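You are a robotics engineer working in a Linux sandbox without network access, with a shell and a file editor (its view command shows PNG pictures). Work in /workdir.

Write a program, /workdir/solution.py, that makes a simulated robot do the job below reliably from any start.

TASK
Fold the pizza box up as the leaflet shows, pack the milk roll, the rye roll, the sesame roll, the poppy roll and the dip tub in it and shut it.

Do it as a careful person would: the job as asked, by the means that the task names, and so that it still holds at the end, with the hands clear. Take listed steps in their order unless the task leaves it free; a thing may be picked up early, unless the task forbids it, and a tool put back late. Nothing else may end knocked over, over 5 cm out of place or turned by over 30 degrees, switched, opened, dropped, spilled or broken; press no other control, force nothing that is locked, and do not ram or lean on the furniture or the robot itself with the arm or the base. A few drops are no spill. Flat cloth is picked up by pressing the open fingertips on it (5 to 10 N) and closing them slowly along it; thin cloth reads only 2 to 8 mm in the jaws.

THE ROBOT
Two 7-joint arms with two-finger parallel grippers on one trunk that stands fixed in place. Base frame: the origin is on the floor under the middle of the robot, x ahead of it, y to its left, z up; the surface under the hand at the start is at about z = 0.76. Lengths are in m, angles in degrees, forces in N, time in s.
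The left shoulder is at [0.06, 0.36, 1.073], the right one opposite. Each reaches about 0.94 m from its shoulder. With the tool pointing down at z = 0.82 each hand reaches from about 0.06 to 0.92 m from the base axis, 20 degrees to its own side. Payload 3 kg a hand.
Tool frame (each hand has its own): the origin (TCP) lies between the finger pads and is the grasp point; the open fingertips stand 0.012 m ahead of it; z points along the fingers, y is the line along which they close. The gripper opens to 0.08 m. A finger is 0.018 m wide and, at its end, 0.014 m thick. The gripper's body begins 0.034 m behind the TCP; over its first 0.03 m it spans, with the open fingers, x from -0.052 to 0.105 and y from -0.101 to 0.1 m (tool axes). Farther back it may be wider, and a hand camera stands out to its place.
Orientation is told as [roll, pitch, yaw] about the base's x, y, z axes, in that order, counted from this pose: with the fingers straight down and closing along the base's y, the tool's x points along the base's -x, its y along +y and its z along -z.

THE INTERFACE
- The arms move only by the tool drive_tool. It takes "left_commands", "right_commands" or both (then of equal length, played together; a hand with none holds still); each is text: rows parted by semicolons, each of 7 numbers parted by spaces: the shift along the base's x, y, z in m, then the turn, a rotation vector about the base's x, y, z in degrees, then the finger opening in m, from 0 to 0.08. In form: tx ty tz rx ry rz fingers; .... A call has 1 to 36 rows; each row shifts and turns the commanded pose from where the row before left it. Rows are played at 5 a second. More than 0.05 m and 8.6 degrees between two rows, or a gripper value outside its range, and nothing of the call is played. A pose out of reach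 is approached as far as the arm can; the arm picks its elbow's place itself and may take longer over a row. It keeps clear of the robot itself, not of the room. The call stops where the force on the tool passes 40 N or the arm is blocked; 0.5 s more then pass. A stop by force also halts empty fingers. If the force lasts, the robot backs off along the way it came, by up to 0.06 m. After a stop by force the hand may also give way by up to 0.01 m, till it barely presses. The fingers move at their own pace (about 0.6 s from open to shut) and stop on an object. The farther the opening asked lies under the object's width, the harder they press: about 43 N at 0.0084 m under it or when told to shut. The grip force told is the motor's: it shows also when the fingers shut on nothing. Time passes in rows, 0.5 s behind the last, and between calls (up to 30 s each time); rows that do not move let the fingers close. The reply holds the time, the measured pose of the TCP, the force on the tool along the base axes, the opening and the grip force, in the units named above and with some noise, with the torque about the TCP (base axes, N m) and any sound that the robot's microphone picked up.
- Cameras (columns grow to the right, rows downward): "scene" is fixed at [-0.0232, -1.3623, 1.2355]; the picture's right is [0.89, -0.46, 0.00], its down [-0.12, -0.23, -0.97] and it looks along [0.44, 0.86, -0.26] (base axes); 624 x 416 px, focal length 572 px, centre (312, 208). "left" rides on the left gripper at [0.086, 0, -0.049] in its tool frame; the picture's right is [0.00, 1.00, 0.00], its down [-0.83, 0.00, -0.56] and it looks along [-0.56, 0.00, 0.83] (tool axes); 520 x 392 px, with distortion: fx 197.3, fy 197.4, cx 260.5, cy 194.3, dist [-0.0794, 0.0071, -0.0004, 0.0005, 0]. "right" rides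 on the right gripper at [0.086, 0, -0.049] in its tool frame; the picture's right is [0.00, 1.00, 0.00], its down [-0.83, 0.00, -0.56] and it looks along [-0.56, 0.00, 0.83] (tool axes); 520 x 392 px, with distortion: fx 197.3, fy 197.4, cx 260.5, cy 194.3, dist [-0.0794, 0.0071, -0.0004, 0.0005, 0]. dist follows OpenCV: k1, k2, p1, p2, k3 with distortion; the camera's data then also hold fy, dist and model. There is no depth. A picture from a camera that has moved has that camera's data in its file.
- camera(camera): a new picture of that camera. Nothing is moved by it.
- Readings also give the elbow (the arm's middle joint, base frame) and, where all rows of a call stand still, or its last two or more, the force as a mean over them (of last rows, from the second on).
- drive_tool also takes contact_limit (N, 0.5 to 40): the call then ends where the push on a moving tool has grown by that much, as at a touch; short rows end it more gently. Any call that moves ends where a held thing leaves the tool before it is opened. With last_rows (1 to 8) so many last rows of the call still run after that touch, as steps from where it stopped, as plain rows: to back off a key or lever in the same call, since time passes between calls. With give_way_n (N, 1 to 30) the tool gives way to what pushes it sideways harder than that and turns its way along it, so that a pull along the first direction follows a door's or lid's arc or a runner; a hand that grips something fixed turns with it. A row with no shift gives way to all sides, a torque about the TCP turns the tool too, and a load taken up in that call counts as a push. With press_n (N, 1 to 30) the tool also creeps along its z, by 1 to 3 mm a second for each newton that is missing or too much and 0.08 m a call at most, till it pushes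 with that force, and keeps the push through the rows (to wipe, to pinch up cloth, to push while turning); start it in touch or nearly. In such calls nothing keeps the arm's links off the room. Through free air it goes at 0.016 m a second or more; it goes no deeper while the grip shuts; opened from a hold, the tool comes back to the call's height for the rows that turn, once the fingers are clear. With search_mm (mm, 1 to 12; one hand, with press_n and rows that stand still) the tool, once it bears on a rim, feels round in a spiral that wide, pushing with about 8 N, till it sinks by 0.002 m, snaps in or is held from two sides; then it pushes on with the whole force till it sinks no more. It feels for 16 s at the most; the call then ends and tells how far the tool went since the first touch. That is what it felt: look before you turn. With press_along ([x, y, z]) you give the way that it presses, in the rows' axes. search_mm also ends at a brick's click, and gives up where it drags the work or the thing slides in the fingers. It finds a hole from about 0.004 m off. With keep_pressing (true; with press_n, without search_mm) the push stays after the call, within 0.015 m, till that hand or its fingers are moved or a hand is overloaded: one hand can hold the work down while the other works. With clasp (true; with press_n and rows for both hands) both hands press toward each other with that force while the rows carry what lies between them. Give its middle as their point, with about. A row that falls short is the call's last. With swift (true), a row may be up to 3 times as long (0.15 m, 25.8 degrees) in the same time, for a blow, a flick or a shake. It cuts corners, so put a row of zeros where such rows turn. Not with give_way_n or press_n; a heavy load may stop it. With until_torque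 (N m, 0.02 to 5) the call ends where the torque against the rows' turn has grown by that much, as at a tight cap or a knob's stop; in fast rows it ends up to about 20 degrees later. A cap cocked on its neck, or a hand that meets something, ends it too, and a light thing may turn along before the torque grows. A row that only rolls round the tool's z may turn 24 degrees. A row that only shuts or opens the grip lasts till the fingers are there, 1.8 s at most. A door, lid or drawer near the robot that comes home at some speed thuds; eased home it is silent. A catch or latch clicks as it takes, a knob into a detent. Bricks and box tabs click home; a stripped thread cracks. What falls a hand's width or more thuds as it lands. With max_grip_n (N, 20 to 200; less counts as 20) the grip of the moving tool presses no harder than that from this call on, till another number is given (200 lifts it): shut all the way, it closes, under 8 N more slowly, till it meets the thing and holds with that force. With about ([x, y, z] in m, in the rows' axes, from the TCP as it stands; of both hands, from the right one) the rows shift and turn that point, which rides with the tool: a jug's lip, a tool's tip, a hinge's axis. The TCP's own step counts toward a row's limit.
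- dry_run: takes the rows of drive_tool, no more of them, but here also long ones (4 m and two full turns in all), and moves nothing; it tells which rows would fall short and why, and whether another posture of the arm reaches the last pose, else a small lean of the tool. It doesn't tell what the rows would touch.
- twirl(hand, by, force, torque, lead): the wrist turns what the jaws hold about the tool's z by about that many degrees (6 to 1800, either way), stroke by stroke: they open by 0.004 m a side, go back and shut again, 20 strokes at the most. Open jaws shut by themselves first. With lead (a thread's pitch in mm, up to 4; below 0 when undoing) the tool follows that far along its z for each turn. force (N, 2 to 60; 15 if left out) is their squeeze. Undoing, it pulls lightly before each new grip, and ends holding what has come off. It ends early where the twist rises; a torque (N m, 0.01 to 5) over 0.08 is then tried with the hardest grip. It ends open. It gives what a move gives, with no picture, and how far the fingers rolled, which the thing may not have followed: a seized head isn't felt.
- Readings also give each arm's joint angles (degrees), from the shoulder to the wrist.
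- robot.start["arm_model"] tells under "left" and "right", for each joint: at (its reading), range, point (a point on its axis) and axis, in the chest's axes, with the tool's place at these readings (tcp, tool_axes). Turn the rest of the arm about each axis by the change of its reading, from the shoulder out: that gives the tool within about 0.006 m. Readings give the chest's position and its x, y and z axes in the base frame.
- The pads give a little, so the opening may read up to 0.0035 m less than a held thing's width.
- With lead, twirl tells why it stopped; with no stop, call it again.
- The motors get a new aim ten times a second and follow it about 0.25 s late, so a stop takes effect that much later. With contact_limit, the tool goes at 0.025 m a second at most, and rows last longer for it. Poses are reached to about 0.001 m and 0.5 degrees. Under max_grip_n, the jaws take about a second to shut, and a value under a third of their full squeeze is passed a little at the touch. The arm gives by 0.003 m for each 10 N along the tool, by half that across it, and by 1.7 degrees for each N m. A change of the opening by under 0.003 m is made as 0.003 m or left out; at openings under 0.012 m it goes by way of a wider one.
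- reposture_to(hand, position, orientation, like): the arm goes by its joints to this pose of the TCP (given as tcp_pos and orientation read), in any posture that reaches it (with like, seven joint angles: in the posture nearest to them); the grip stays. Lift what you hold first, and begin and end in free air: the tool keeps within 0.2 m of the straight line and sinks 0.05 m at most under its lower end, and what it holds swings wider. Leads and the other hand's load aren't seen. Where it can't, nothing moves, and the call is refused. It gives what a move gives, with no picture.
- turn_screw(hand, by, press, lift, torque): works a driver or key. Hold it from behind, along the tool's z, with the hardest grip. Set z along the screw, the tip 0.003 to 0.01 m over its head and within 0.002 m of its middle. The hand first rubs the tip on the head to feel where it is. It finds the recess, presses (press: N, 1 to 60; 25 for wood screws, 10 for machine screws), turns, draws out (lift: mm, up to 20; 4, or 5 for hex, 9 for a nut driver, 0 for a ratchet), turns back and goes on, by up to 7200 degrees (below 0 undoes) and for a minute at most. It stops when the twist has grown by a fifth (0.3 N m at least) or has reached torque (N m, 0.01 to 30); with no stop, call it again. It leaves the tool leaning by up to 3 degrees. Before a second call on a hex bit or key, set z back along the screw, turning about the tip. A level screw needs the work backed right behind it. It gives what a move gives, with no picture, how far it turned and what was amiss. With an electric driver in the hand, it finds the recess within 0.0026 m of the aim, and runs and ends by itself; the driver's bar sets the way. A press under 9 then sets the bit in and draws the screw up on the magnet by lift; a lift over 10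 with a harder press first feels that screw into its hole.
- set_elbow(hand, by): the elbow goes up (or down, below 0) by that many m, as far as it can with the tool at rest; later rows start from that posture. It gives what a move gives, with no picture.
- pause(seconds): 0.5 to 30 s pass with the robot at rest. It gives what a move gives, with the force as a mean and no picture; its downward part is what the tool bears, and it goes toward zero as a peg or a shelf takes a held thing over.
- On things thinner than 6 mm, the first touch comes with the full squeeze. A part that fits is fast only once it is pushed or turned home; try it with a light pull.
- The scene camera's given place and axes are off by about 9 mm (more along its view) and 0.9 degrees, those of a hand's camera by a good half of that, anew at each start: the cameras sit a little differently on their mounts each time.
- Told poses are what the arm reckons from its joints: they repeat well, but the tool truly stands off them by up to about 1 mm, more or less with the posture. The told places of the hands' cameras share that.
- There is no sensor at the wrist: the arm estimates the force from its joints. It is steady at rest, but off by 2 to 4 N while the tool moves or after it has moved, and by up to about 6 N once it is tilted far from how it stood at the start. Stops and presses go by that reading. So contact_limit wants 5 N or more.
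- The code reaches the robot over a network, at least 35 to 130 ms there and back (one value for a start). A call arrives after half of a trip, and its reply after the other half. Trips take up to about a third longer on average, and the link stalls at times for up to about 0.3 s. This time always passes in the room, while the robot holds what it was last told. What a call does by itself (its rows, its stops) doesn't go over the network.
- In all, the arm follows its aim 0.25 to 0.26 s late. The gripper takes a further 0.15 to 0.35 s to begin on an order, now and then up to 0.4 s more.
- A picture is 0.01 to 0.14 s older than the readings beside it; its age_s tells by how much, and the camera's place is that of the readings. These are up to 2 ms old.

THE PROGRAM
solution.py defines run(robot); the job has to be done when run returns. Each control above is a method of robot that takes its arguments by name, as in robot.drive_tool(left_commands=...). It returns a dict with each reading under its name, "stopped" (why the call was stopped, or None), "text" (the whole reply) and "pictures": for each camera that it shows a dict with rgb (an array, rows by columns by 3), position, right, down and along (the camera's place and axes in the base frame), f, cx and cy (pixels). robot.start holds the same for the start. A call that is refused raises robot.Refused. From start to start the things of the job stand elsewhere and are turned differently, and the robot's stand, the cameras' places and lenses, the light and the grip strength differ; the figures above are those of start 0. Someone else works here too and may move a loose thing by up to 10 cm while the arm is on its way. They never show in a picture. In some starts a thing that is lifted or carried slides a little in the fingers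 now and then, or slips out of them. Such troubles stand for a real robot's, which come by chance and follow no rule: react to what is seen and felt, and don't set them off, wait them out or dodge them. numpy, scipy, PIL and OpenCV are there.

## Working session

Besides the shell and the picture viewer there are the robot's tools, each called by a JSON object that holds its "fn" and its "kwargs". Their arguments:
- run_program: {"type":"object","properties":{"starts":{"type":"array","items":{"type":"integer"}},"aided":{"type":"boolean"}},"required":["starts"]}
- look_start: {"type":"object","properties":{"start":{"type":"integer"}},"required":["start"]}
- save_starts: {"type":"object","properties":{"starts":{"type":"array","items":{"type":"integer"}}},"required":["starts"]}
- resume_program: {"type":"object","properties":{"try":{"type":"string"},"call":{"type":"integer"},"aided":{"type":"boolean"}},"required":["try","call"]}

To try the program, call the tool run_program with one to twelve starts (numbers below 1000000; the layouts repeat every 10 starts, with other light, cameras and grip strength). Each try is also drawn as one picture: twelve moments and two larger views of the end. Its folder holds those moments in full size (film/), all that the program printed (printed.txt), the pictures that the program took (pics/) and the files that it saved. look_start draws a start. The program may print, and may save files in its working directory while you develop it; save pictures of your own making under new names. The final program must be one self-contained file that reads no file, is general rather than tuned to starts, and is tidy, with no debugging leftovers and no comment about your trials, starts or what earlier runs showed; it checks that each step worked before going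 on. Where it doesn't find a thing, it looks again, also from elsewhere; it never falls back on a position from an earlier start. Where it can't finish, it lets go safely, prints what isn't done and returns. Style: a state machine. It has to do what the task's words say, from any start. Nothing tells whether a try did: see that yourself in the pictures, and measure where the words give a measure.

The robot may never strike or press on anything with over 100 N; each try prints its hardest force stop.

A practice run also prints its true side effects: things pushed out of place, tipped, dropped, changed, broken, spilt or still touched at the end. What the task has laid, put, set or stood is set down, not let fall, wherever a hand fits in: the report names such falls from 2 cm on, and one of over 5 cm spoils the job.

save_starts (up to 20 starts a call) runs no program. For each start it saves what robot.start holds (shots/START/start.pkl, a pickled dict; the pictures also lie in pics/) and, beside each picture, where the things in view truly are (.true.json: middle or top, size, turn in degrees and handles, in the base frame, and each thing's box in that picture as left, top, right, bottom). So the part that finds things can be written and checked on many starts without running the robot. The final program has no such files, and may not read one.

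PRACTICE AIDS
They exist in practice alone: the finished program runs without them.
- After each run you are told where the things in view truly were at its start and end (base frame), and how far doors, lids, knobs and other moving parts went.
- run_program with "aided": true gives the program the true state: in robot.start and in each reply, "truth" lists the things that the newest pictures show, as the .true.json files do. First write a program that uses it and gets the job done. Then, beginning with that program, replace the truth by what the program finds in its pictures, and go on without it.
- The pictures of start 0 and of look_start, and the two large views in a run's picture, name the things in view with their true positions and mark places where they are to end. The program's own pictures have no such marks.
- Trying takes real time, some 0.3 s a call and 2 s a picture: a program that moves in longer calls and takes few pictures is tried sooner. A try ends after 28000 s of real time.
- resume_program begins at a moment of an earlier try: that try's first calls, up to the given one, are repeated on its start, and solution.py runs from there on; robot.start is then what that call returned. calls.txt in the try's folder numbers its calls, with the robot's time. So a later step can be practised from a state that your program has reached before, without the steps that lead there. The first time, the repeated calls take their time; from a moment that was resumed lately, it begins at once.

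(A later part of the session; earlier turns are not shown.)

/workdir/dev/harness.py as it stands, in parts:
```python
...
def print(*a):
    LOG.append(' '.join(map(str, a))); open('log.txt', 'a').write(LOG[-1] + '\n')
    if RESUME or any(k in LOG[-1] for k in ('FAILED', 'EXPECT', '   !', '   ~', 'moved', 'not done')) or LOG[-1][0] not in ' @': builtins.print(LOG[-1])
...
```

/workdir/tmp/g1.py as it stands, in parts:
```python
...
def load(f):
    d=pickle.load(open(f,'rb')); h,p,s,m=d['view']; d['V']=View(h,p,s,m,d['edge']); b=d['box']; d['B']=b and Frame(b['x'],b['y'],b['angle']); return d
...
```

```bash
cd /workdir && cat fin/e_job.py; cat dev/grid.py; cat dev/dry_stubs.py
```

```text
# ---------------------------------------------------------------- the job

SIDE_OF = {LEFT: NEAR, RIGHT: FAR}

# The flat blank: its centre of gravity and radius of gyration, and how far its middle stays from the table's edge.
GRAVITY_Y, GYRATION, ON_TABLE = -0.075, 0.17, 0.047
# How far from its shoulder the right hand can push the blank.
PUSH_REACH = 0.82
# Where along a wing it is worked on.
WING_AT = 0.14
# Finger openings: astride the lid's hinge, round a good on the table, and round one in the box.
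ASTRIDE, JAWS, JAWS_IN_BOX = 0.05, 0.068, 0.058
# Half the width of a roll or the tub.
GOOD_RADIUS = 0.026
# The openings tried on a good: the steps are fine, for the jaws may overshoot and dent a roll that is already squeezed.
GRIPS = np.arange(0.0505, 0.042, -0.0016)
# How high the fingertips stand over what a good lies on: below a roll's widest part.
GRIP_HEIGHT = 0.0075
# How far the table is free beyond its edge: the leaflet stands behind the goods.
GOODS_DEPTH = 0.332
# The squeeze (N) from which the fingers count as holding a good.
FELT = 0.65
# The angles at which the back wall and a wing rest after a first creasing, and that of the lid while its flap is pushed in.
LID_REST, WING_REST, AJAR = 23.5, 44, 68
# The goods' places in the box (x, y, the hand's yaw): a pinwheel that leaves room for the fingers, the wings and the flap.
SPOTS = ((-0.054, -0.031, 0), (0.028, -0.057, 90), (0.054, 0.027, 0), (-0.029, 0.052, 90), (0, -0.002, -20))

# Arm postures (joint angles).
ELBOWS_OUT = {LEFT: (-19, 33, 66, 121, -40, 51, -20), RIGHT: (-107, 45, 98, 149, -57, 56, -55)}
UNDER_RIM = (50, 10, -10, 145, -85, 35, -90)
LEANING_OUT = (-35, 55, 45, 95, -45, 85, 35)
AT_FLAT_WING = (22, 5, 20, 145, 120, 47, -65)
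AT_WING = {LEFT: (20, -10, 20, 145, 60, 47, -40), RIGHT: (-20, 15, -20, 148, 60, 98, -32)}

# After trouble a state is tried again, or else the state named here; each at most so often.
AFTER_TROUBLE = {'start_far_side': 'place_blank', 'lock_tabs': 'inner_wall', 'flap': 'turn_back', 'wings': 'turn_back',
                 'square_wings': 'turn_back', 'grasp': 'find_good', 'tuck_flap': 'raise_lid', 'press_lid': 'raise_lid'}
MOST_TRIES = {'place_blank': 12, 'lock_tabs': 6, 'turn_back': 8, 'find_good': 8, 'grasp': 12, 'stow': 6, 'tuck_flap': 6}


class Job:
    """The state machine: each state does one step, checks it and returns the next state."""

    def __init__(self, robot):
        self.robot, self.arms = robot, Arms(robot)
        self.mounts = {hand: np.zeros(6) for hand in HANDS}
        self.box, self.bends, self.creases = None, {}, []
        self.edge, self.goods_y = 0.0, None
        self.goods, self.packed = {}, []
        self.good, self.in_hand, self.set_at = None, False, np.zeros(3)
        self.locked = self.folded = False

    def work(self, state):
        tries, troubled = Counter(), False
        while state:
            name = state.__name__
            tries[name, self.good] += 1
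            if tries[name, self.good] > MOST_TRIES.get(name, 4):
                return self.give_up()
            try:
                if troubled:
                    self.recover()
                state, troubled = state(), False
            except (Failed, self.robot.Refused) as trouble:
                print(f'{name}: {trouble}')
                state, troubled = getattr(self, AFTER_TROUBLE.get(name, name)), True

    def recover(self):
        """Frees both hands and looks how things stand."""
        self.arms.withdraw(keep=[LEFT] if self.in_hand else [])
        if self.edge:
            self.look(*([RIGHT] if self.in_hand or not self.mounts[LEFT].any() else HANDS))

    def give_up(self):
        try:
            if self.in_hand:
                self.set_down(self.goods[self.good])
            self.arms.withdraw()
        except (Failed, self.robot.Refused) as trouble:
            print(f'letting go: {trouble}')
        undone = [] if self.folded else ['folding the box']
        undone += [f'packing the {name}' for name in GOODS if name not in self.packed]
        print('Not done:', ', '.join(undone + ['shutting the box']))

    # ------------------------------------------------------------ looking

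    def view(self, hand):
        picture = self.robot.camera(camera=hand)['pictures'][hand]
        return View(hand, picture, robot_spheres(self.arms.reply), self.mounts[hand], self.edge)

    def view_from(self, hand, pose):
        self.arms.go(hand, pose, pose)
        return self.view(hand)

    def calibrate(self, hand, views):
        """Fits a camera's mount to the flat blank."""
        self.box = fit_box(views, self.box, self.bends, calibrate=[hand])[0]
        if not agrees(views, self.box, self.bends, 0.65):
            self.mounts[hand][:] = 0
            raise Failed('the views of the blank do not agree')

    def locate(self, views):
        """Measures the box's place and the creases in work; searches farther if it is not where it was left."""
        box, bends = measure_box(views, self.box, self.bends, self.creases)
        if not agrees(views, box, bends, 0.7):
            found = fit_box(views, search_box(views, self.box, self.bends, 0.12, 24), self.bends)[0]
            box, bends = measure_box(views, found, self.bends, self.creases)
            if not agrees(views, box, bends, 0.6):
                raise Failed('the box does not look as it should')
        self.box, self.bends = box, bends

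    def look(self, *hands):
        """These hands rise on both sides of the box and look at it."""
        focus, height = (-0.1, 0.2) if self.locked else (-0.01, 0.15)
        arms, (x, y, _) = self.arms, self.box.world((0, focus, 0))
        posts = {hand: BASE.pose((x, y - 0.15 * side, height), 90 * side, width=0.08) for hand, side in SIDE_OF.items()}
        for hand in hands:
            arms.release(hand)
        with suppress(OutOfReach):
            arms.move([{hand: arms.above(hand, height - 0.02) for hand in hands}, {hand: posts[hand] for hand in hands}])
        for hand in hands:
            with suppress(self.robot.Refused):
                arms.repose(hand, posts[hand], ELBOWS_OUT[hand])
        views = [self.view(hand) for hand in hands]
        self.locate(views)
        return views

    def bend(self, name):
        return self.bends.get(name, 0.0)

    def expect(self, name, least, most=180):
        if not least <= self.bend(name) <= most:
            raise Failed(f'{name} stands at {self.bend(name):.0f} degrees')

    # ------------------------------------------------------------ the flat blank

    def survey(self):
        """Finds the blank and the table's edge, and calibrates the right camera on the blank."""
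        arms = self.arms
        arms.go(LEFT, BASE.pose((0.46, 0.2, 0.34), 0, width=0.08))
        for y in (-0.22, -0.42, 0.0):
            views = [self.view_from(RIGHT, BASE.pose((0.5, y, 0.3), 0, width=0.08))]
            self.mounts[RIGHT][:] = 0
            self.box = fit_box(views, search_box(views, Frame(0.6, y, 0), {}, 0.3, 90), {}, calibrate=[RIGHT])[0]
            if agreement(views, self.box, {})[0] > 130:
                break
        else:
            raise Failed('the blank is not seen')
        for yaw, x, y in ((0, 0, -0.22), (0, 0, 0.04), (90, -0.03, -0.15), (180, -0.03, -0.22), (180, -0.03, 0.04)):
            views.append(self.view_from(RIGHT, self.box.pose((x, y, 0.18), yaw - self.box.angle, width=0.08)))
            if yaw == 90:
                arms.repose(RIGHT, arms.aim[RIGHT], ELBOWS_OUT[RIGHT])
        self.calibrate(RIGHT, views)
        self.edge = find_table_edge(views, self.box)
        return self.survey_goods if self.edge else self.survey_table

    def survey_table(self):
        """Looks for the table's edge once more, from higher up and nearer to it."""
        posts = [BASE.pose((self.box.x - 0.08, self.box.y + y, 0.26), 180, width=0.08) for y in (0.0, -0.15)]
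        self.edge = find_table_edge([self.view_from(RIGHT, post) for post in posts], self.box)
        if not self.edge:
            raise Failed("the table's edge is not seen")
        return self.survey_goods

    def survey_goods(self):
        """Finds out how near the goods lie, for the box has to stay clear of them."""
        for y, height in ((0.33, 0.25), (0.25, 0.2), (0.42, 0.2)):
            self.sight(BASE.pose((self.edge + 0.16, self.box.y + y, height), 0, width=0.08), 0.3)
            if len(self.goods) == len(GOODS):
                break
        if len(self.goods) < len(GOODS) - 1:
            raise Failed('the rolls and the tub are not seen')
        self.goods_y = min(good.y for good in self.goods.values())
        self.arms.go(LEFT, BASE.pose((0.46, 0.2, 0.34), 0, width=0.08))
        return self.place_blank

    def place_blank(self):
        """Pushes the blank by its edges: till a corner is in reach, then square, then part way over the table's edge."""
        arms, box = self.arms, self.box
        way = box.x - self.edge - ON_TABLE
        if self.bend(('side', FAR)) >= 15:
            return self.near_side
        if way < 0.004 and abs(box.angle) < 2.5:
            return self.start_far_side

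        def squaring(side):
            """The corner on this side whose push squares the blank, and the places that it goes through."""
            x, y = (0.143, 0.115) if side * box.angle < 0 else (0.133, -0.265)
            pivot = (0, GRAVITY_Y - GYRATION ** 2 / (y - GRAVITY_Y), 0)
            return side, (x, y), 0.0, [box.turned(angle, pivot) for angle in np.linspace(0, -box.angle, 8)]

        def sliding(goal):
            return FAR, (HALF_X + WALL, GRAVITY_Y), 0.08, [box, goal]

        side, (x, y), width, places = squaring(FAR)
        too_far = np.linalg.norm(box.world((x, y, 0))[:2] - SHOULDERS[RIGHT]) - PUSH_REACH
        if abs(box.angle) < 2 + 30 * way:
            side, (x, y), width, places = sliding(Frame(box.x - way, box.y - way * sin(box.angle / 2), 0))
        elif places[-1].x < self.edge + 0.6 * ON_TABLE:
            side, (x, y), width, places = squaring(NEAR)
        elif too_far > 0:
            side, (x, y), width, places = sliding(Frame(*box.world((-1.2 * too_far - 0.01, 0, 0))[:2], box.angle))

        def at(place, gap=0.0, height=0.001):
            return place.pose((side * (x + gap), y, height), 180 if width else 160, lean_x=-22 if side == FAR else 4,
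                              width=width, on=side * vec(-0.009, 0.0 if width else 0.014, 0))

        arms.over(RIGHT, at(box, 0.012, 0.012))
        arms.go(RIGHT, at(box, 0.012), step=0.003)
        arms.go(RIGHT, *[at(place) for place in places], at(places[-1], 0.008, 0.005), step=0.006)
        self.box = places[-1]
        arms.go(RIGHT, at(self.box, 0.008, 0.05))
        self.locate([self.view_from(RIGHT, self.box.pose((0.05, GRAVITY_Y, 0.18), 180, width=0.08))])
        return self.place_blank

    def start_far_side(self):
        """Pins the far side and tilts the rest of the blank up, so that the far side stands off the table."""
        arms, name = self.arms, ('side', FAR)
        if not self.mounts[LEFT].any():
            views = self.look(RIGHT)
            views += [self.view_from(LEFT, self.box.pose((x, y, 0.18), yaw, width=0.08))
                      for yaw, x, y in ((0, 0.02, 0.1), (-90, 0, 0.1), (-180, 0.03, 0.1))]
            self.calibrate(LEFT, views)
        box, self.creases = self.box, [name, 'back wall']

        def under(angle, gap=0.0):
            along, down = vec(-cos(angle), 0, sin(angle)), vec(-sin(angle), 0, -cos(angle))
            rim = vec(HALF_X - gap, 0.075, CARD / 2) + (2 * HALF_X + WALL) * along + CARD / 2 * down
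            lean = np.interp(angle, (0, 30), (35, 25))
            return box.pose(rim, -180 - lean / 4, lean_x=-lean, lean_y=15, on=(0.009, 0, -0.017))

        arms.over(LEFT, box.pose((-0.18, 0.08, 0.04), -180))
        arms.go(LEFT, under(0, 0.025))
        arms.hold(RIGHT, box.pose((HALF_X + 0.028, -0.035, CARD), 180, lean_x=8))
        arms.go(LEFT, under(0, 0.004), step=0.01)
        arms.go(LEFT, *[under(angle) for angle in (*np.linspace(0, 62, 16), *np.linspace(62, 30, 6))])
        arms.release(RIGHT)
        arms.go(RIGHT, arms.aim[RIGHT].moved(box.way(0.02, 0, 0.05)))
        arms.go(LEFT, *[under(angle) for angle in np.linspace(30, 0, 12)], under(0, 0.025),
                box.pose((-0.18, 0.08, 0.04), -180))
        self.box, self.bends[name] = Frame(*box.world((0.024, 0, 0))[:2], box.angle - 2.5), 24
        self.look(*HANDS)
        self.expect(name, 15)
        return self.near_side

    # ------------------------------------------------------------ sides and ears

    def fold_side(self, side):
        """Pushes a side far over, so that it springs back to upright."""
        arms, box, name = self.arms, self.box, ('side', side)
        hand, start = LEFT if side == NEAR else RIGHT, min(self.bend(name), 80)

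        def at(angle):
            panel = fold({name: angle})[name]
            lean = np.interp(angle, (90, 140), (-35, -25)) if side == NEAR else 20
            if side == FAR and angle < 90:
                tips = np.maximum(panel.at(WALL, 0.06) - vec(0, 0, 0.013), (-1, -1, 0.005))
                return against(box, panel, tips, 180, lean, way=(1, 0, 0))
            return against(box, panel, panel.at(np.interp(angle, (90, 140), (0.04, 0.047)), 0.06), side * 180, lean)

        arms.over(hand, box.pose((side * 0.18, -side * 0.07, 0.06), side * 180))
        arms.go(hand, at(start).moved(box.way(side * 0.02, 0, 0.005)))
        arms.go(hand, at(start).moved(box.way(side * 0.01, 0, 0)), step=0.01)
        arms.go(hand, *[at(angle) for angle in np.linspace(start, 146, 26)])
        arms.press(hand, 29, box.way(-side * sin(20), 0, -cos(20)), limit=0.03)
        arms.go(hand, *[at(angle) for angle in np.linspace(146, 68, 10)])
        self.bends.update({name: 88, ('ear', side, FRONT): -28, ('ear', side, BACK): -28})

    def near_side(self):
        self.creases = SIDES + ['back wall']
        self.arms.hold(RIGHT, self.box.pose((0.005, -0.1, CARD), 180))
        self.fold_side(NEAR)
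        self.arms.over(LEFT, self.box.pose((-0.1, 0.17, 0.13), -180))
        self.look(*HANDS)
        self.expect(('side', NEAR), 80)
        return self.far_side

    def far_side(self):
        self.arms.hold(LEFT, self.box.pose((-0.005, 0.1, CARD), 0))
        self.fold_side(FAR)
        self.creases, self.bends['back wall'] = SIDES, 0.0
        self.look(RIGHT)
        self.expect(('side', FAR), 80)
        return self.back_ears

    def shift_blank(self, x):
        """Slides the blank by its far side to this x, and as near to the left arm as the goods allow."""
        arms, goal = self.arms, Frame(x, min(-0.15, self.goods_y - 0.27), 0)
        if np.linalg.norm(goal.origin - self.box.origin) < 0.005 and abs(self.box.angle) < 1.5:
            return
        self.stand_aside(LEFT)
        grips = [place.pose((HALF_X, -0.03, 0.022), 90) for place in (self.box, goal)]
        arms.over(RIGHT, grips[0].opened(0.03))
        arms.wait(RIGHT, 0.0)
        arms.go(RIGHT, grips[0].raised(0.0005), grips[1].raised(0.0005), grips[1], step=0.015, swing=2)
        arms.wait(RIGHT, 0.03)
        self.box = goal
        self.look(*HANDS)

    def fold_ear(self, side, end):
        """Squeezes an ear onto its side like pliers, so that it springs back to square.

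        The fingers begin low and rise, which lifts the ear over the edge of the flat panel beside it."""
        arms, box, hand = self.arms, self.box, LEFT if end == FRONT else RIGHT
        corner = vec(side * (HALF_X + 0.035 * cos(self.bends['side', side])), end * 0.093, 0)

        def at(angle, gap=0.0):
            reach, half = np.interp(angle, (0, 120), (0.038, 0.045)), angle / 2
            depth, height = reach * sin(half) - CARD / 2 * cos(half) - 0.009 - gap, np.interp(angle, (-8, 24), (0.013, 0.023))
            return box.pose(corner - vec(side * depth * cos(half), end * depth * sin(half), -height),
                            -end * (90 + side * (90 - half)), width=min(0.08, 2 * reach * cos(half) + CARD * sin(half)))

        start = np.clip(self.bends['ear', side, end] - 4, -30, 70)
        arms.over(hand, at(start, 0.016).opened(0.08))
        arms.go(hand, at(start, 0.008), *[at(angle) for angle in np.linspace(start, 160, 26)], *[at(160)] * 3)
        arms.wait(hand, 0.08)
        arms.go(hand, *[at(angle, 0.004).opened(0.08) for angle in np.linspace(160, 75, 8)])
        self.bends['ear', side, end] = 87

    def fold_ears(self, end):
        names = [name for name in EARS if name[2] == end and self.bends[name] < 73]
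        self.creases = SIDES + names
        for name in names:
            self.fold_ear(*name[1:])
        self.look(LEFT if end == FRONT else RIGHT)
        for name in names:
            self.expect(name, 73)
        self.creases = SIDES

    def back_ears(self):
        """The lid is pressed flat first, or an ear would catch on its edge."""
        self.shift_blank(max(self.box.x, 0.53))
        if self.bend(('side', NEAR)) < 78:
            return self.near_side
        self.arms.hold(LEFT, self.box.pose((-0.005, 0.1, CARD), 0))
        self.arms.hold(RIGHT, self.box.pose((0, -0.18, CARD), 90))
        self.fold_ears(BACK)
        return self.front_ears

    def front_ears(self):
        self.shift_blank(self.edge + ON_TABLE)
        self.arms.hold(RIGHT, self.box.pose((0, -0.16, CARD), 90))
        self.fold_ears(FRONT)
        return self.square_sides

    def square_sides(self):
        """Nudges both sides upright, so that the ears lie where the inner wall will close over them."""
        arms, box = self.arms, self.box
        if RIGHT not in arms.holds:
            arms.hold(RIGHT, box.pose((0, -0.16, CARD), 90))
        for side in (NEAR, FAR):
            outside, inside, clear = (box.pose((side * (HALF_X + CARD / 2 + 0.009 + gap), 0.06, 0.04), -180)
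                                      for gap in (0.016, -0.003, 0.006))
            arms.over(LEFT, outside)
            arms.go(LEFT, inside, clear, step=0.004)
            self.bends['side', side] = 90
        self.look(*HANDS)
        for name in SIDES:
            self.expect(name, 84, 96)
        return self.front_wall

    # ------------------------------------------------------------ the front wall

    def front_wall(self):
        """Lifts the front wall by the overhanging edge of the inner wall."""
        self.creases = ['front wall']
        if self.bend('front wall') >= 20:
            return self.inner_wall
        self.shift_blank(self.edge + ON_TABLE)
        arms, box = self.arms, self.box

        def at(angle, gap=0.0):
            panel = fold({'front wall': angle, 'wall top': 0.06 * angle, 'inner wall': 0.05 * angle})['inner wall']
            return against(box, panel, panel.at(0.02, -0.075), -180, lean_x=-38, gap=gap)

        outside = at(0, 0.005).moved(box.way(-0.025, 0, 0))
        arms.repose(LEFT, outside.raised(0.16), UNDER_RIM)
        arms.go(LEFT, outside)
        arms.hold(RIGHT, box.pose((0, -0.122, CARD), 180))
        arms.go(LEFT, at(0, 0.003), step=0.01)
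        arms.go(LEFT, *[at(angle) for angle in (*np.linspace(0, 90, 20), *np.linspace(90, 28, 10))])
        arms.go(LEFT, at(28).moved(box.way(-0.04, 0, 0)))
        arms.go(LEFT, arms.above(LEFT, 0.19))
        self.bends['front wall'] = 36
        arms.repose(LEFT, box.pose((0, 0.2, 0.18), -90), ELBOWS_OUT[LEFT])
        arms.wait(LEFT, 0.08)
        self.locate([self.view(LEFT)])
        self.expect('front wall', 20)
        return self.inner_wall

    def inner_wall(self):
        """Raises the front wall, rolls its top over the ears and pinches the inner wall down.

        If the top is curled from an earlier attempt, the fingers take another way, so as not to catch it edge on."""
        arms, box, width, start = self.arms, self.box, 0.04, self.bends['front wall']
        curled, sprung = self.bend('wall top') + self.bend('inner wall'), start < 75
        self.creases = ['front wall', 'wall top', 'inner wall']
        if sprung:
            arms.clicks = 0
        if RIGHT not in arms.holds:
            arms.hold(RIGHT, box.pose((0, -0.122, CARD), 180))

        def inner(wall, curl):
            return fold({'front wall': wall, 'wall top': 0.52 * curl, 'inner wall': 0.48 * curl})['inner wall']

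        def behind(wall, curl, gap=0.0):
            panel, lean = inner(wall, curl), np.interp(wall + curl, (60, 120), (22, 0))
            corner = panel.at(0.0525) - vec(0, 0, np.interp(wall, (30, 90), (0.02, 0.009)))
            tips = corner - BASE.pose(corner, -180, lean_y=lean).axes[:, 1] * (width / 2 + 0.014)
            return against(box, panel, tips, -180, lean_y=lean, gap=gap, width=width, fingers=(1,), way=(0, 1, 0))

        def upon(wall, curl, u, back):
            return box.pose(inner(wall, curl).at(u, 0, -CARD / 2), -180, width=width, on=(0, width / 2 + back, 0))

        def round_curl(wall, lean, opening, gap=0.0):
            """One finger under the front wall, the other over the curled inner wall."""
            tip = fold({'front wall': wall})['front wall'].at(0.04, 0, -CARD / 2) + vec(0, gap, 0)
            return box.pose(tip, -180, lean_y=lean, width=opening, on=(0, -opening / 2, 0))

        def jaws(opening, height, y=None):
            return box.pose((0, y or 0.099 - opening / 2, height), -180, width=opening)

        if sprung and curled < 15:
            arms.over(LEFT, behind(start, 0, 0.015), 0.16)
            arms.go(LEFT, *[behind(wall, 0.12 * (wall - start)) for wall in np.linspace(start, 90, 14)])
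            arms.go(LEFT, behind(90, 14), behind(90, 22), *[upon(90, curl, 0.044, 0.014) for curl in np.linspace(30, 60, 6)],
                    *[upon(wall, curl, 0.044, 0.014) for wall, curl in np.linspace((90, 60), (88, 90), 6)],
                    *[upon(88, curl, 0.03, 0) for curl in np.linspace(90, 112, 5)])
        elif sprung and curled < 75:
            legs = [*np.linspace((start, curled), (68, 104), 16), *np.linspace((68, 104), (88, 104), 10)]
            arms.over(LEFT, upon(start, curled, 0.036, 0.036), 0.16)
            arms.go(LEFT, *[upon(*leg, 0.036, 0.014) for leg in legs])
        else:
            arms.over(LEFT, round_curl(start, 40, 0.08, 0.015), 0.16)
            arms.go(LEFT, *[round_curl(wall, 40, 0.08) for wall in np.linspace(start, 86, 12)], *[round_curl(86, 40, 0.055)] * 4,
                    *[round_curl(86, *leg) for leg in np.linspace((40, 0.055), (0, width), 11)])
        arms.go(LEFT, upon(88, 112, 0.03, 0).raised(-0.022), *[jaws(0.033, 0.0285)] * 2, jaws(0.033, 0.016), step=0.003)
        # The pinch jolts the box, so the pinning hand eases off first.
        arms.go(RIGHT, arms.aim[RIGHT].raised(0.004))
        arms.go(LEFT, *[jaws(0.026, 0.016)] * 2, *[jaws(0.02, 0.016)] * 2,
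                *[jaws(0, 0.016, y) for y in (0.09, 0.092, 0.093, 0.093)])
        return self.lock_tabs

    def lock_tabs(self):
        """Rocks the pinched wall and presses its top with the palm, till the tabs click into their slots."""
        arms, box = self.arms, self.box

        def rocked(lean, width=0.0):
            return box.pose((0, 0.093, 0.036), -180, lean_y=lean, width=width, on=(0, 0, -0.02))

        arms.wait(LEFT, 0.0)
        if not 0.005 < arms.read(LEFT, 'gripper_width') < 0.028:
            raise Failed('the fingers do not hold the doubled wall')
        if not arms.clicks:
            arms.go(LEFT, rocked(10), rocked(10), swing=3)
        for lean in (5, 2, 0, -3, -6):
            if not arms.clicks:
                arms.go(LEFT, rocked(lean), swing=0.7)
        arms.go(LEFT, *[rocked(0, 0.016)] * 3)
        arms.go(LEFT, rocked(0, 0.016).raised(-0.005), step=0.003)
        arms.press(LEFT, 25)
        arms.go(LEFT, rocked(0, 0.016))
        if not arms.clicks:
            return self.lock_tabs
        self.bends.update({'front wall': 90, 'wall top': 88, 'inner wall': 92})
        self.creases = []
        if not agrees(self.look(*HANDS), self.box, self.bends, 0.3, ['front wall', 'wall top']):
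            self.creases = ['front wall', 'wall top', 'inner wall']
            raise Failed('the front wall has sprung open')
        self.locked = True
        return self.back_wall
"""Dry runs over a grid of plausible layouts; lists the distinct findings."""
import sys, os, re, io, contextlib, collections, multiprocessing as mp
src = open('/workdir/dev/dry.py').read(); exec(src[:src.index('for i in map')])
def one(L):
    global x, y, th, edge, item_y
    dx, dy, bx, by, th, gy = L; x, y, edge, item_y = bx + dx, by + dy, .4 + dx, gy + dy
    s = pickle.load(open('/workdir/shots/0/start.pkl', 'rb'))
    r = F(edge, {h: s[h + '_joint angles'] for h in HANDS}); job = Dry(r); state = job.survey; out = []
    while state:
        name = state.__name__; state = state()
        out += [(name, k, v[1], v[0]) for k, v in r.worst.items() if v[0] < {'m': 2, 'g': 5, 'e': -1.5, 't': 5}[k[0]] and name not in ('inner_wall', 'lock_tabs')]; r.reset()
        if name == os.environ.get('STOP'): break
    return L, out
DX = eval(os.environ.get('DX', '(-.05, 0, .05, .1)')); DY = eval(os.environ.get('DY', '(0, -.05, -.1, -.15)'))
G = [(dx, dy, *b) for dx in DX for dy in DY for b in ((.63, -.15, -30, .16), (.63, -.2, 30, .11))]
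with mp.Pool(2) as P: R = P.map(one, G)
D = collections.defaultdict(dict)
for L, out in R:
    for name, k, where, v in out:
        key = '%g,%g%s' % (L[0] * 100, L[1] * 100, '+-'[L[4] < 0]); d = D[name, k]; d[key] = min(d.get(key, (999,)), (round(v), where))
for (name, k), d in D.items(): print(name, k, min(d.values())[1], ' '.join('%s:%d' % (a, b[0]) for a, b in d.items()))
search_box = lambda *a, **k: Frame(x, y, th)
fit_box = lambda v, f, a, *r, **k: (f, a)
agreement = lambda *a, **k: (999, 999)
find_table_edge = lambda *a: edge
def _detect(self, low, high, box, known):
    if known: return dict(known)
    return {name: Good(edge + (0.07, 0.09, 0.17, 0.18, 0.27)[k], item_y + (0.085, 0, 0.1, 0.02, 0)[k], (13, 38, 63, 88, 0)[k], 0.008 * (k < 4)) for k, name in enumerate(GOODS)}
class Sorter:
    goods = _detect
    def __init__(s, v): pass
_reply = F.reply
def _reply2(s, text=''):
    r = _reply(s, text); r['left_finger_force'] = r['right_finger_force'] = 3
    for h in HANDS: r[h + '_gripper_width'] = max(r[h + '_gripper_width'], 0.0055)
    return r
F.reply = _reply2
```

```bash
cd /workdir && cat fin/f_lid.py fin/h_shut.py
```

```text
    # ------------------------------------------------------------ the lid's creases

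    def stand_aside(self, hand):
        side = SIDE_OF[hand]
        self.arms.over(hand, BASE.pose((0.5, self.box.y - 0.38 * side, 0.26), 90 * side, width=0.08), 0.2)

    def grip_side(self, hand):
        """Pinches a side: the left hand the near one, the right hand the far one, leaning clear of the lid."""
        arms = self.arms
        if hand in arms.grips:
            return
        if hand == RIGHT:
            grip = self.box.pose((HALF_X, 0.045, 0.031), 90, lean_y=25, width=0.03)
        else:
            grip = self.box.pose((-HALF_X, 0.045, 0.022), -90, width=0.03)
        self.stand_aside(LEFT if hand == RIGHT else RIGHT)
        arms.repose(hand, grip.raised(0.13), LEANING_OUT if hand == RIGHT else None)
        arms.go(hand, grip)
        arms.pinch(hand)

    def carry(self, hand, goal):
        """Slides the box by the pinched side. It turns while it is farthest from the robot."""
        arms, box, grip = self.arms, self.box, self.arms.aim[hand]

        def at(share):
            way = box.toward(goal, min(1, 1.5 * share) if goal.x > box.x else max(0, 1.5 * share - 0.5))
            return grip.carried(box, Frame(way.x, way.y, box.toward(goal, share).angle))

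        rows = 3 + int(max(abs(goal.angle - box.angle) / 4, np.linalg.norm(goal.origin - box.origin) / 0.012))
        arms.go(hand, *[at(share).raised(0.0005) for share in np.linspace(0, 1, rows)], at(1))
        self.box = goal

    def lid_place(self, x, angle=-90):
        return Frame(x, min(-0.15, self.goods_y - 0.19), angle)

    def wing_grip(self, side, back, angle, width=0.0, out=0.0):
        panels = fold({'back wall': back, ('wing', side): angle})
        wing = panels['wing', side]
        return pinch(self.box, wing.at(0.033, side * WING_AT), wing.u, panels['lid'].u, width, out)

    def back_wall(self):
        """Turns the lid toward the robot, out over the table's edge, and lifts it by a wing till the back wall stands."""
        arms = self.arms
        self.grip_side(RIGHT)
        self.carry(RIGHT, self.lid_place(min(self.edge + 0.24, 0.65)))
        self.look(LEFT)
        self.creases, start = ['back wall'], self.bend('back wall')

        def at(back, *grip):
            return self.wing_grip(NEAR, back, *grip)

        arms.repose(LEFT, at(start, 25, 0.045, 0.04).raised(0.17), AT_FLAT_WING)
        arms.go(LEFT, at(start, 25, 0.045, 0.04).raised(-0.008))
        arms.go(LEFT, at(start, 25, 0.045).raised(-0.008), step=0.01)
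        arms.pinch(LEFT, at(start, 25))
        arms.go(LEFT, *[at(back, 18) for back in np.linspace(start, 92, 20)])
        arms.check_grip(LEFT)
        arms.go(LEFT, *[at(back, 8) for back in np.linspace(92, LID_REST, 10)])
        arms.let_go(LEFT, 0.04, 0.07)
        self.bends['back wall'] = LID_REST
        return self.flap

    def flap(self):
        """Creases the lid's flap, but only so far that its spring will hold the lid shut."""
        arms, back, start = self.arms, self.bend('back wall'), self.bend('flap')
        box = self.lid_place(0.67, -105)

        def at(angle, width=0.0, out=0.0):
            flap = fold({'back wall': back, 'flap': angle})['flap']
            return pinch(box, flap.at(0.036, 0.064), cos(65) * flap.u + sin(65) * flap.v,
                         sin(65) * flap.u - cos(65) * flap.v, width, out)

        if RIGHT not in arms.grips:
            self.grip_side(RIGHT)
            arms.repose(LEFT, at(start, 0.07, 0.11).raised(0.1), AT_FLAT_WING)
        arms.go(LEFT, at(start, 0.07, 0.11))
        self.carry(RIGHT, box)
        arms.go(LEFT, at(start, 0.07), step=0.02)
        arms.pinch(LEFT)
        arms.go(LEFT, *[at(angle) for angle in np.linspace(start, 100, 15)])
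        arms.check_grip(LEFT)
        arms.go(LEFT, *[at(angle) for angle in np.linspace(100, 50, 8)])
        arms.let_go(LEFT, 0.03, 0.11)
        self.bends['flap'] = 50
        return self.wings

    def lid_between_hands(self):
        """Lays the box so that both hands can get at the wings."""
        arms = self.arms
        self.grip_side(RIGHT)
        self.carry(RIGHT, self.lid_place(max(0.6, self.edge + 0.115)))
        arms.let_go(RIGHT, 0.03, 0.1)
        arms.go(RIGHT, arms.aim[RIGHT].moved(vec(0, -0.15, 0.08)))

    def wings(self):
        """Pinches both wings and turns them up, one after the other, so that the hands pass each other."""
        arms, back = self.arms, self.bend('back wall')
        starts = {hand: min(self.bend(('wing', side)), 60) for hand, side in SIDE_OF.items()}
        far_off = [RIGHT] if RIGHT in arms.grips else HANDS
        self.lid_between_hands()

        def at(hand, angle, *grip):
            return self.wing_grip(SIDE_OF[hand], back, angle, *grip)

        for hand in far_off:
            arms.repose(hand, at(hand, starts[hand], 0.07, 0.07).raised(0.08), AT_WING[hand])
        arms.move([{hand: at(hand, starts[hand], 0.07, 0.06) for hand in HANDS}])
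        arms.move([{hand: at(hand, starts[hand], 0.07) for hand in HANDS}], step=0.02)
        for hand in HANDS:
            arms.pinch(hand)
        for hand in HANDS:
            arms.go(hand, *[at(hand, angle) for angle in np.linspace(starts[hand], 102, 16)])
            arms.check_grip(hand)
            arms.go(hand, *[at(hand, angle) for angle in np.linspace(102, WING_REST, 9)])
        self.bends.update(dict.fromkeys(WINGS, WING_REST))
        return self.square_wings

    def squeeze_wing(self, hand):
        """Presses a wing flat onto the lid like pliers, so that it springs back to about square."""
        arms, panels, wide = self.arms, fold({'back wall': self.bend('back wall')}), 0.036
        wing = panels['wing', SIDE_OF[hand]]

        def at(slope, out, up, width=wide, on=0.014):
            """The point `on` behind the upper fingertip lies `out` from and `up` over the wing's hinge."""
            back, across = cos(slope) * wing.u + sin(slope) * wing.n, cos(slope) * wing.n - sin(slope) * wing.u
            tips = wing.at(out, SIDE_OF[hand] * WING_AT, up) - across * (width / 2 + on)
            return pinch(self.box, tips, back, panels['lid'].u, width, TIP)

        def edge(angle, gap=0.0):
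            return at(70, 0.045 * cos(angle) + CARD / 2 + gap, 0.045 * sin(angle) - np.interp(angle, (50, 90), (0.016, 0.012)))

        def face(angle, slope):
            return at(slope, 0.034 * cos(angle) + CARD / 2, 0.034 * sin(angle))

        def jaws(out, width, middle=0.01):
            return at(0, out, middle + width / 2, width, 0.0)

        clear = at(70, 0.08, 0.12, on=0.0)
        arms.go(hand, clear)
        arms.repose(hand, clear, AT_WING[hand])
        arms.go(hand, at(70, 0.06, 0.06), edge(WING_REST, 0.012), *[edge(angle) for angle in np.linspace(WING_REST, 90, 7)],
                face(96, 70), *[face(102, slope) for slope in np.linspace(70, 0, 11)])
        arms.go(hand, jaws(-0.011, wide, 0.006), jaws(-0.016, wide), *[jaws(-0.016, 0.024)] * 3,
                *[jaws(out, 0.024) for out in (-0.022, -0.028, -0.034, -0.04)], *[jaws(-0.04, 0.0)] * 4)
        squeezed = arms.read(hand, 'gripper_width')
        arms.go(hand, *[jaws(-0.04, 0.07)] * 3, *[jaws(-0.04, 0.07, 0.026)] * 2, jaws(0.025, 0.07, 0.026),
                at(30, 0.06, 0.07, 0.07, 0.0), step=0.02)
        if not 0.004 < squeezed < 0.012:
            raise Failed('a wing has slipped past the fingers')

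    def square_wings(self):
        """Each hand in turn squeezes its wing, while the other holds the lid, and then sets it upright."""
        arms = self.arms

        def at(hand, angle, *grip):
            return self.wing_grip(SIDE_OF[hand], self.bend('back wall'), angle, *grip)

        def take(hand, angle):
            arms.go(hand, at(hand, angle, 0.07, 0.045), at(hand, angle, 0.07), step=0.02)
            arms.pinch(hand)

        def leave(hand):
            arms.let_go(hand, 0.03, 0.05)
            arms.go(hand, arms.aim[hand].moved(self.box.way(0.08 * SIDE_OF[hand], 0, 0.02)))

        leave(LEFT)
        self.squeeze_wing(LEFT)
        leave(RIGHT)
        take(LEFT, 83)
        self.squeeze_wing(RIGHT)
        arms.go(LEFT, *[at(LEFT, angle) for angle in (87, 92, 92)])
        leave(LEFT)
        take(RIGHT, 92)
        leave(RIGHT)
        self.bends.update(dict.fromkeys(WINGS, 92))
        return self.turn_back

    def turn_back(self):
        """Turns the box's front to the goods, with the lid over the table again, and checks the lid's creases."""
        arms = self.arms
        if self.box.angle < -98:
            self.lid_between_hands()
        self.look(*HANDS)
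        self.grip_side(LEFT)
        for room in (0.19, 0.172):
            self.carry(LEFT, Frame(max(self.edge + 0.11, 0.5), min(-0.105, self.goods_y - room), 0))
        arms.let_go(LEFT, 0.03, 0.08)
        self.creases = ['back wall', 'flap'] + WINGS
        self.look(*HANDS)
        wings = min(self.bend(name) for name in WINGS)
        for state, angle, least in ((self.back_wall, self.bend('back wall'), 12), (self.flap, self.bend('flap'), 25),
                                    (self.wings, wings, 84)):
            if angle < least:
                return state
        self.folded = True
        return self.find_good

    # ------------------------------------------------------------ shutting

    def at_front(self, y, z, width=0.0, lean=35):
        """The left fingers, slanting down onto a point before the box."""
        return self.box.pose((0, y, z), -90, lean_y=lean, width=width, on=(-0.009, 0, 0))

    def astride(self, angle, gap=0.0):
        """The right hand with one finger on the lid and the other behind the back wall."""
        y = -0.0985 - gap + ASTRIDE * cos(40)
        z = WALL + 0.0006 + (CARD / 2 + (y + HALF_Y) * cos(angle)) / sin(angle)
        return self.box.pose((0, y, z), 0, lean_y=-40, width=ASTRIDE, on=(0, ASTRIDE / 2, 0))

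    def raise_lid(self):
        """The right hand pushes the back wall upright and the lid over, while the left one keeps the box from sliding."""
        arms = self.arms
        self.creases = ['back wall', 'lid']
        self.look(*HANDS)
        box, start, sprung = self.box, self.bend('back wall'), self.bend('lid')

        def push(back, angle, u, lean=45, yaw=90):
            lid = fold({'back wall': back, 'lid': angle})['lid']
            tips = lid.at(u) - BASE.pose(lid.origin, yaw, lean_y=-lean).axes[:, 1] * (ASTRIDE / 2 + 0.007)
            return against(box, lid, tips, yaw, lean_y=-lean, width=ASTRIDE)

        if sprung < 25:
            path = [push(back, 0, 0.172) for back in np.linspace(start, 88, 14)] + [push(88, 0, u) for u in np.linspace(0.16, 0.06, 8)]
            legs, end = np.linspace((0, 0.058, 45), (46, 0.058, 40), 12), 50
        else:
            path = [push(back, sprung, 0.012) for back in np.linspace(start, 90, 14)]
            legs, end = np.linspace((sprung, 0.012, 45), (54, 0.056, 30), 12), 63
        path += [push(90.5, *leg) for leg in legs] + [push(90.5, *legs[-1], yaw) for yaw in np.linspace(90, 0, 13)]
        behind = path[0].moved(box.way(0, -0.06, -0.01))
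        arms.repose(RIGHT, box.pose((0, box.local(behind.p)[1], 0.22), 90))
        arms.move([{LEFT: self.at_front(0.13, 0.14, 0.07), RIGHT: behind.moved(box.way(0, -0.01, 0.06))},
                   {LEFT: self.at_front(0.11, 0.048, 0.07), RIGHT: behind}])
        arms.move([{LEFT: self.at_front(0.098, 0.048, 0.07), RIGHT: behind.toward(path[0], 0.8)}], step=0.01)
        arms.go(RIGHT, *path, self.astride(end, 0.006))
        arms.go(LEFT, self.at_front(0.15, 0.06, 0.07))
        self.bends.update({'back wall': 90, 'lid': end})
        return self.tuck_flap

    def tuck_flap(self):
        """The left fingers' side pushes the flap's edge in; the right hand lowers the lid till the edge slips behind the wall."""
        arms = self.arms
        _, y, z = fold({**self.bends, 'lid': AJAR})['flap'].at(0.0455)
        arms.go(LEFT, self.at_front(0.16, 0.14, lean=0))
        arms.go(RIGHT, self.astride(AJAR), step=0.002)
        arms.go(LEFT, self.at_front(y + 0.02, z - 0.01, lean=0))
        arms.go(LEFT, self.at_front(y + 0.0065, z - 0.014, lean=0), self.at_front(0.0835, 0.0595, lean=0), step=0.005)
        arms.go(RIGHT, self.astride(88), step=0.001)
        # A short slide along the edge frees it, should it stick to the fingers.
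        arms.go(LEFT, arms.aim[LEFT].moved(self.box.way(0.008, 0, 0)), step=0.002)
        arms.go(LEFT, self.at_front(0.096, 0.062, lean=0), self.at_front(0.096, 0.1, lean=0), step=0.01)
        self.bends.update({'lid': 86, 'flap': 40})
        view = self.view_from(LEFT, self.box.pose((0, 0.03, 0.14), -90))
        before_wall = self.box.world([(x, 0.116, 0.06) for x in np.linspace(-0.05, 0.05, 11)])
        flap_is_outside = np.median(tints(view.sample(view.rgb, view.project(before_wall)[None]))[..., 0]) > 0.3
        return self.tuck_flap if flap_is_outside else self.press_lid

    def press_lid(self):
        """Presses the lid down flush, takes both hands away and looks whether it stays shut."""
        arms = self.arms

        def on_top(height):
            return self.box.pose((0, 0.06, height), -90, lean_y=10)

        arms.go(LEFT, on_top(0.115))
        arms.go(LEFT, on_top(0.056), on_top(0.056), step=0.005)
        arms.go(LEFT, on_top(0.1), step=0.01)
        arms.go(RIGHT, arms.aim[RIGHT].moved(self.box.way(0, -0.03, 0.04)))
        self.bends.update({'back wall': 88, 'lid': 92, 'flap': 88})
        self.look(*HANDS)
        if self.bend('back wall') + self.bend('lid') < 174:
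            self.bends['flap'] = 35
            raise Failed('the lid stands open')
        return None


def run(robot):
    job = Job(robot)
    job.work(job.survey)
```

```bash
cd /workdir && nproc && time python dev/grid.py 2>&1 | cut -c1-420
```

```text
2
start_far_side gap hand/fore2 start_far_side+20 -5,-15+:-2 10,-15+:-3
near_side gap link7/base fold_side+14<near_side+3 -5,-15+:-26 0,-15+:1
start_far_side errl  start_far_side+5 5,-15+:-20 10,-10+:-21 10,-15+:-67
far_side errl  far_side+1 5,-15+:-8 10,-10+:-19 10,-15+:-67
back_ears errl  stand_aside+2<shift_blank+5 5,-15+:-24 10,-10+:-17 10,-15+:-65
back_ears ml j4 stand_aside+2<shift_blank+5 5,-15+:1 10,-15+:2
front_ears errl  fold_ear+14<fold_ears+4 5,-15+:-16 10,-10+:-13 10,-15-:-13 10,-15+:-47
front_ears ml j4 fold_ear+15<fold_ears+4 5,-15+:-10 10,-10+:0 10,-15-:0
square_sides errl  square_sides+8 5,-15+:-22 10,-10+:-20 10,-15-:-20 10,-15+:-53
square_sides ml j4 square_sides+8 5,-15+:0
stow errl  set_down+16<stow+4 5,-15+:-21 10,-10+:-17 10,-15-:-17 10,-15+:-52
stow ml j4 set_down+14<stow+4 5,-15+:0
place_blank errr  place_blank+32 10,0+:-22
start_far_side ml j4 start_far_side+5 10,-10+:2
near_side errl  fold_side+17<near_side+3 10,-15+:-32
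far_side ml j4 far_side+1 10,-15+:2
grasp errl  sight+2<sight_box+1 10,-15+:-27
find_good errl  find_good+5 10,-15+:-6
raise_lid errl  look+8<raise_lid+4 10,-15+:-8
real	2m11.448s
user	4m11.668s
sys	0m0.123s
```

```bash
cd /workdir && python - <<'E'
import json,glob
for i in range(10):
    d={}
    for f in glob.glob(f'shots/{i}/pics/*.true.json')+glob.glob(f'shots/{i}/*.true.json'):
        j=json.load(open(f)); j=j if isinstance(j,list) else j.get('things',j)
        for t in (j if isinstance(j,list) else j.values()):
            d[t['name']]=t
    def p(n):
        t=d.get(n); 
        return None if not t else ([round(v,3) for v in (t.get('middle') or t.get('top'))[:2]], t.get('turn',t.get('turn_deg')))
    print(i, *[f'{n}:{p(n)}' for n in ('pizza box','bread board','dip tub','pizza box leaflet')])
E
```

```text
Traceback (most recent call last):
  File "<stdin>", line 11, in <module>
  File "<stdin>", line 10, in p
TypeError: 'NoneType' object is not subscriptable
```

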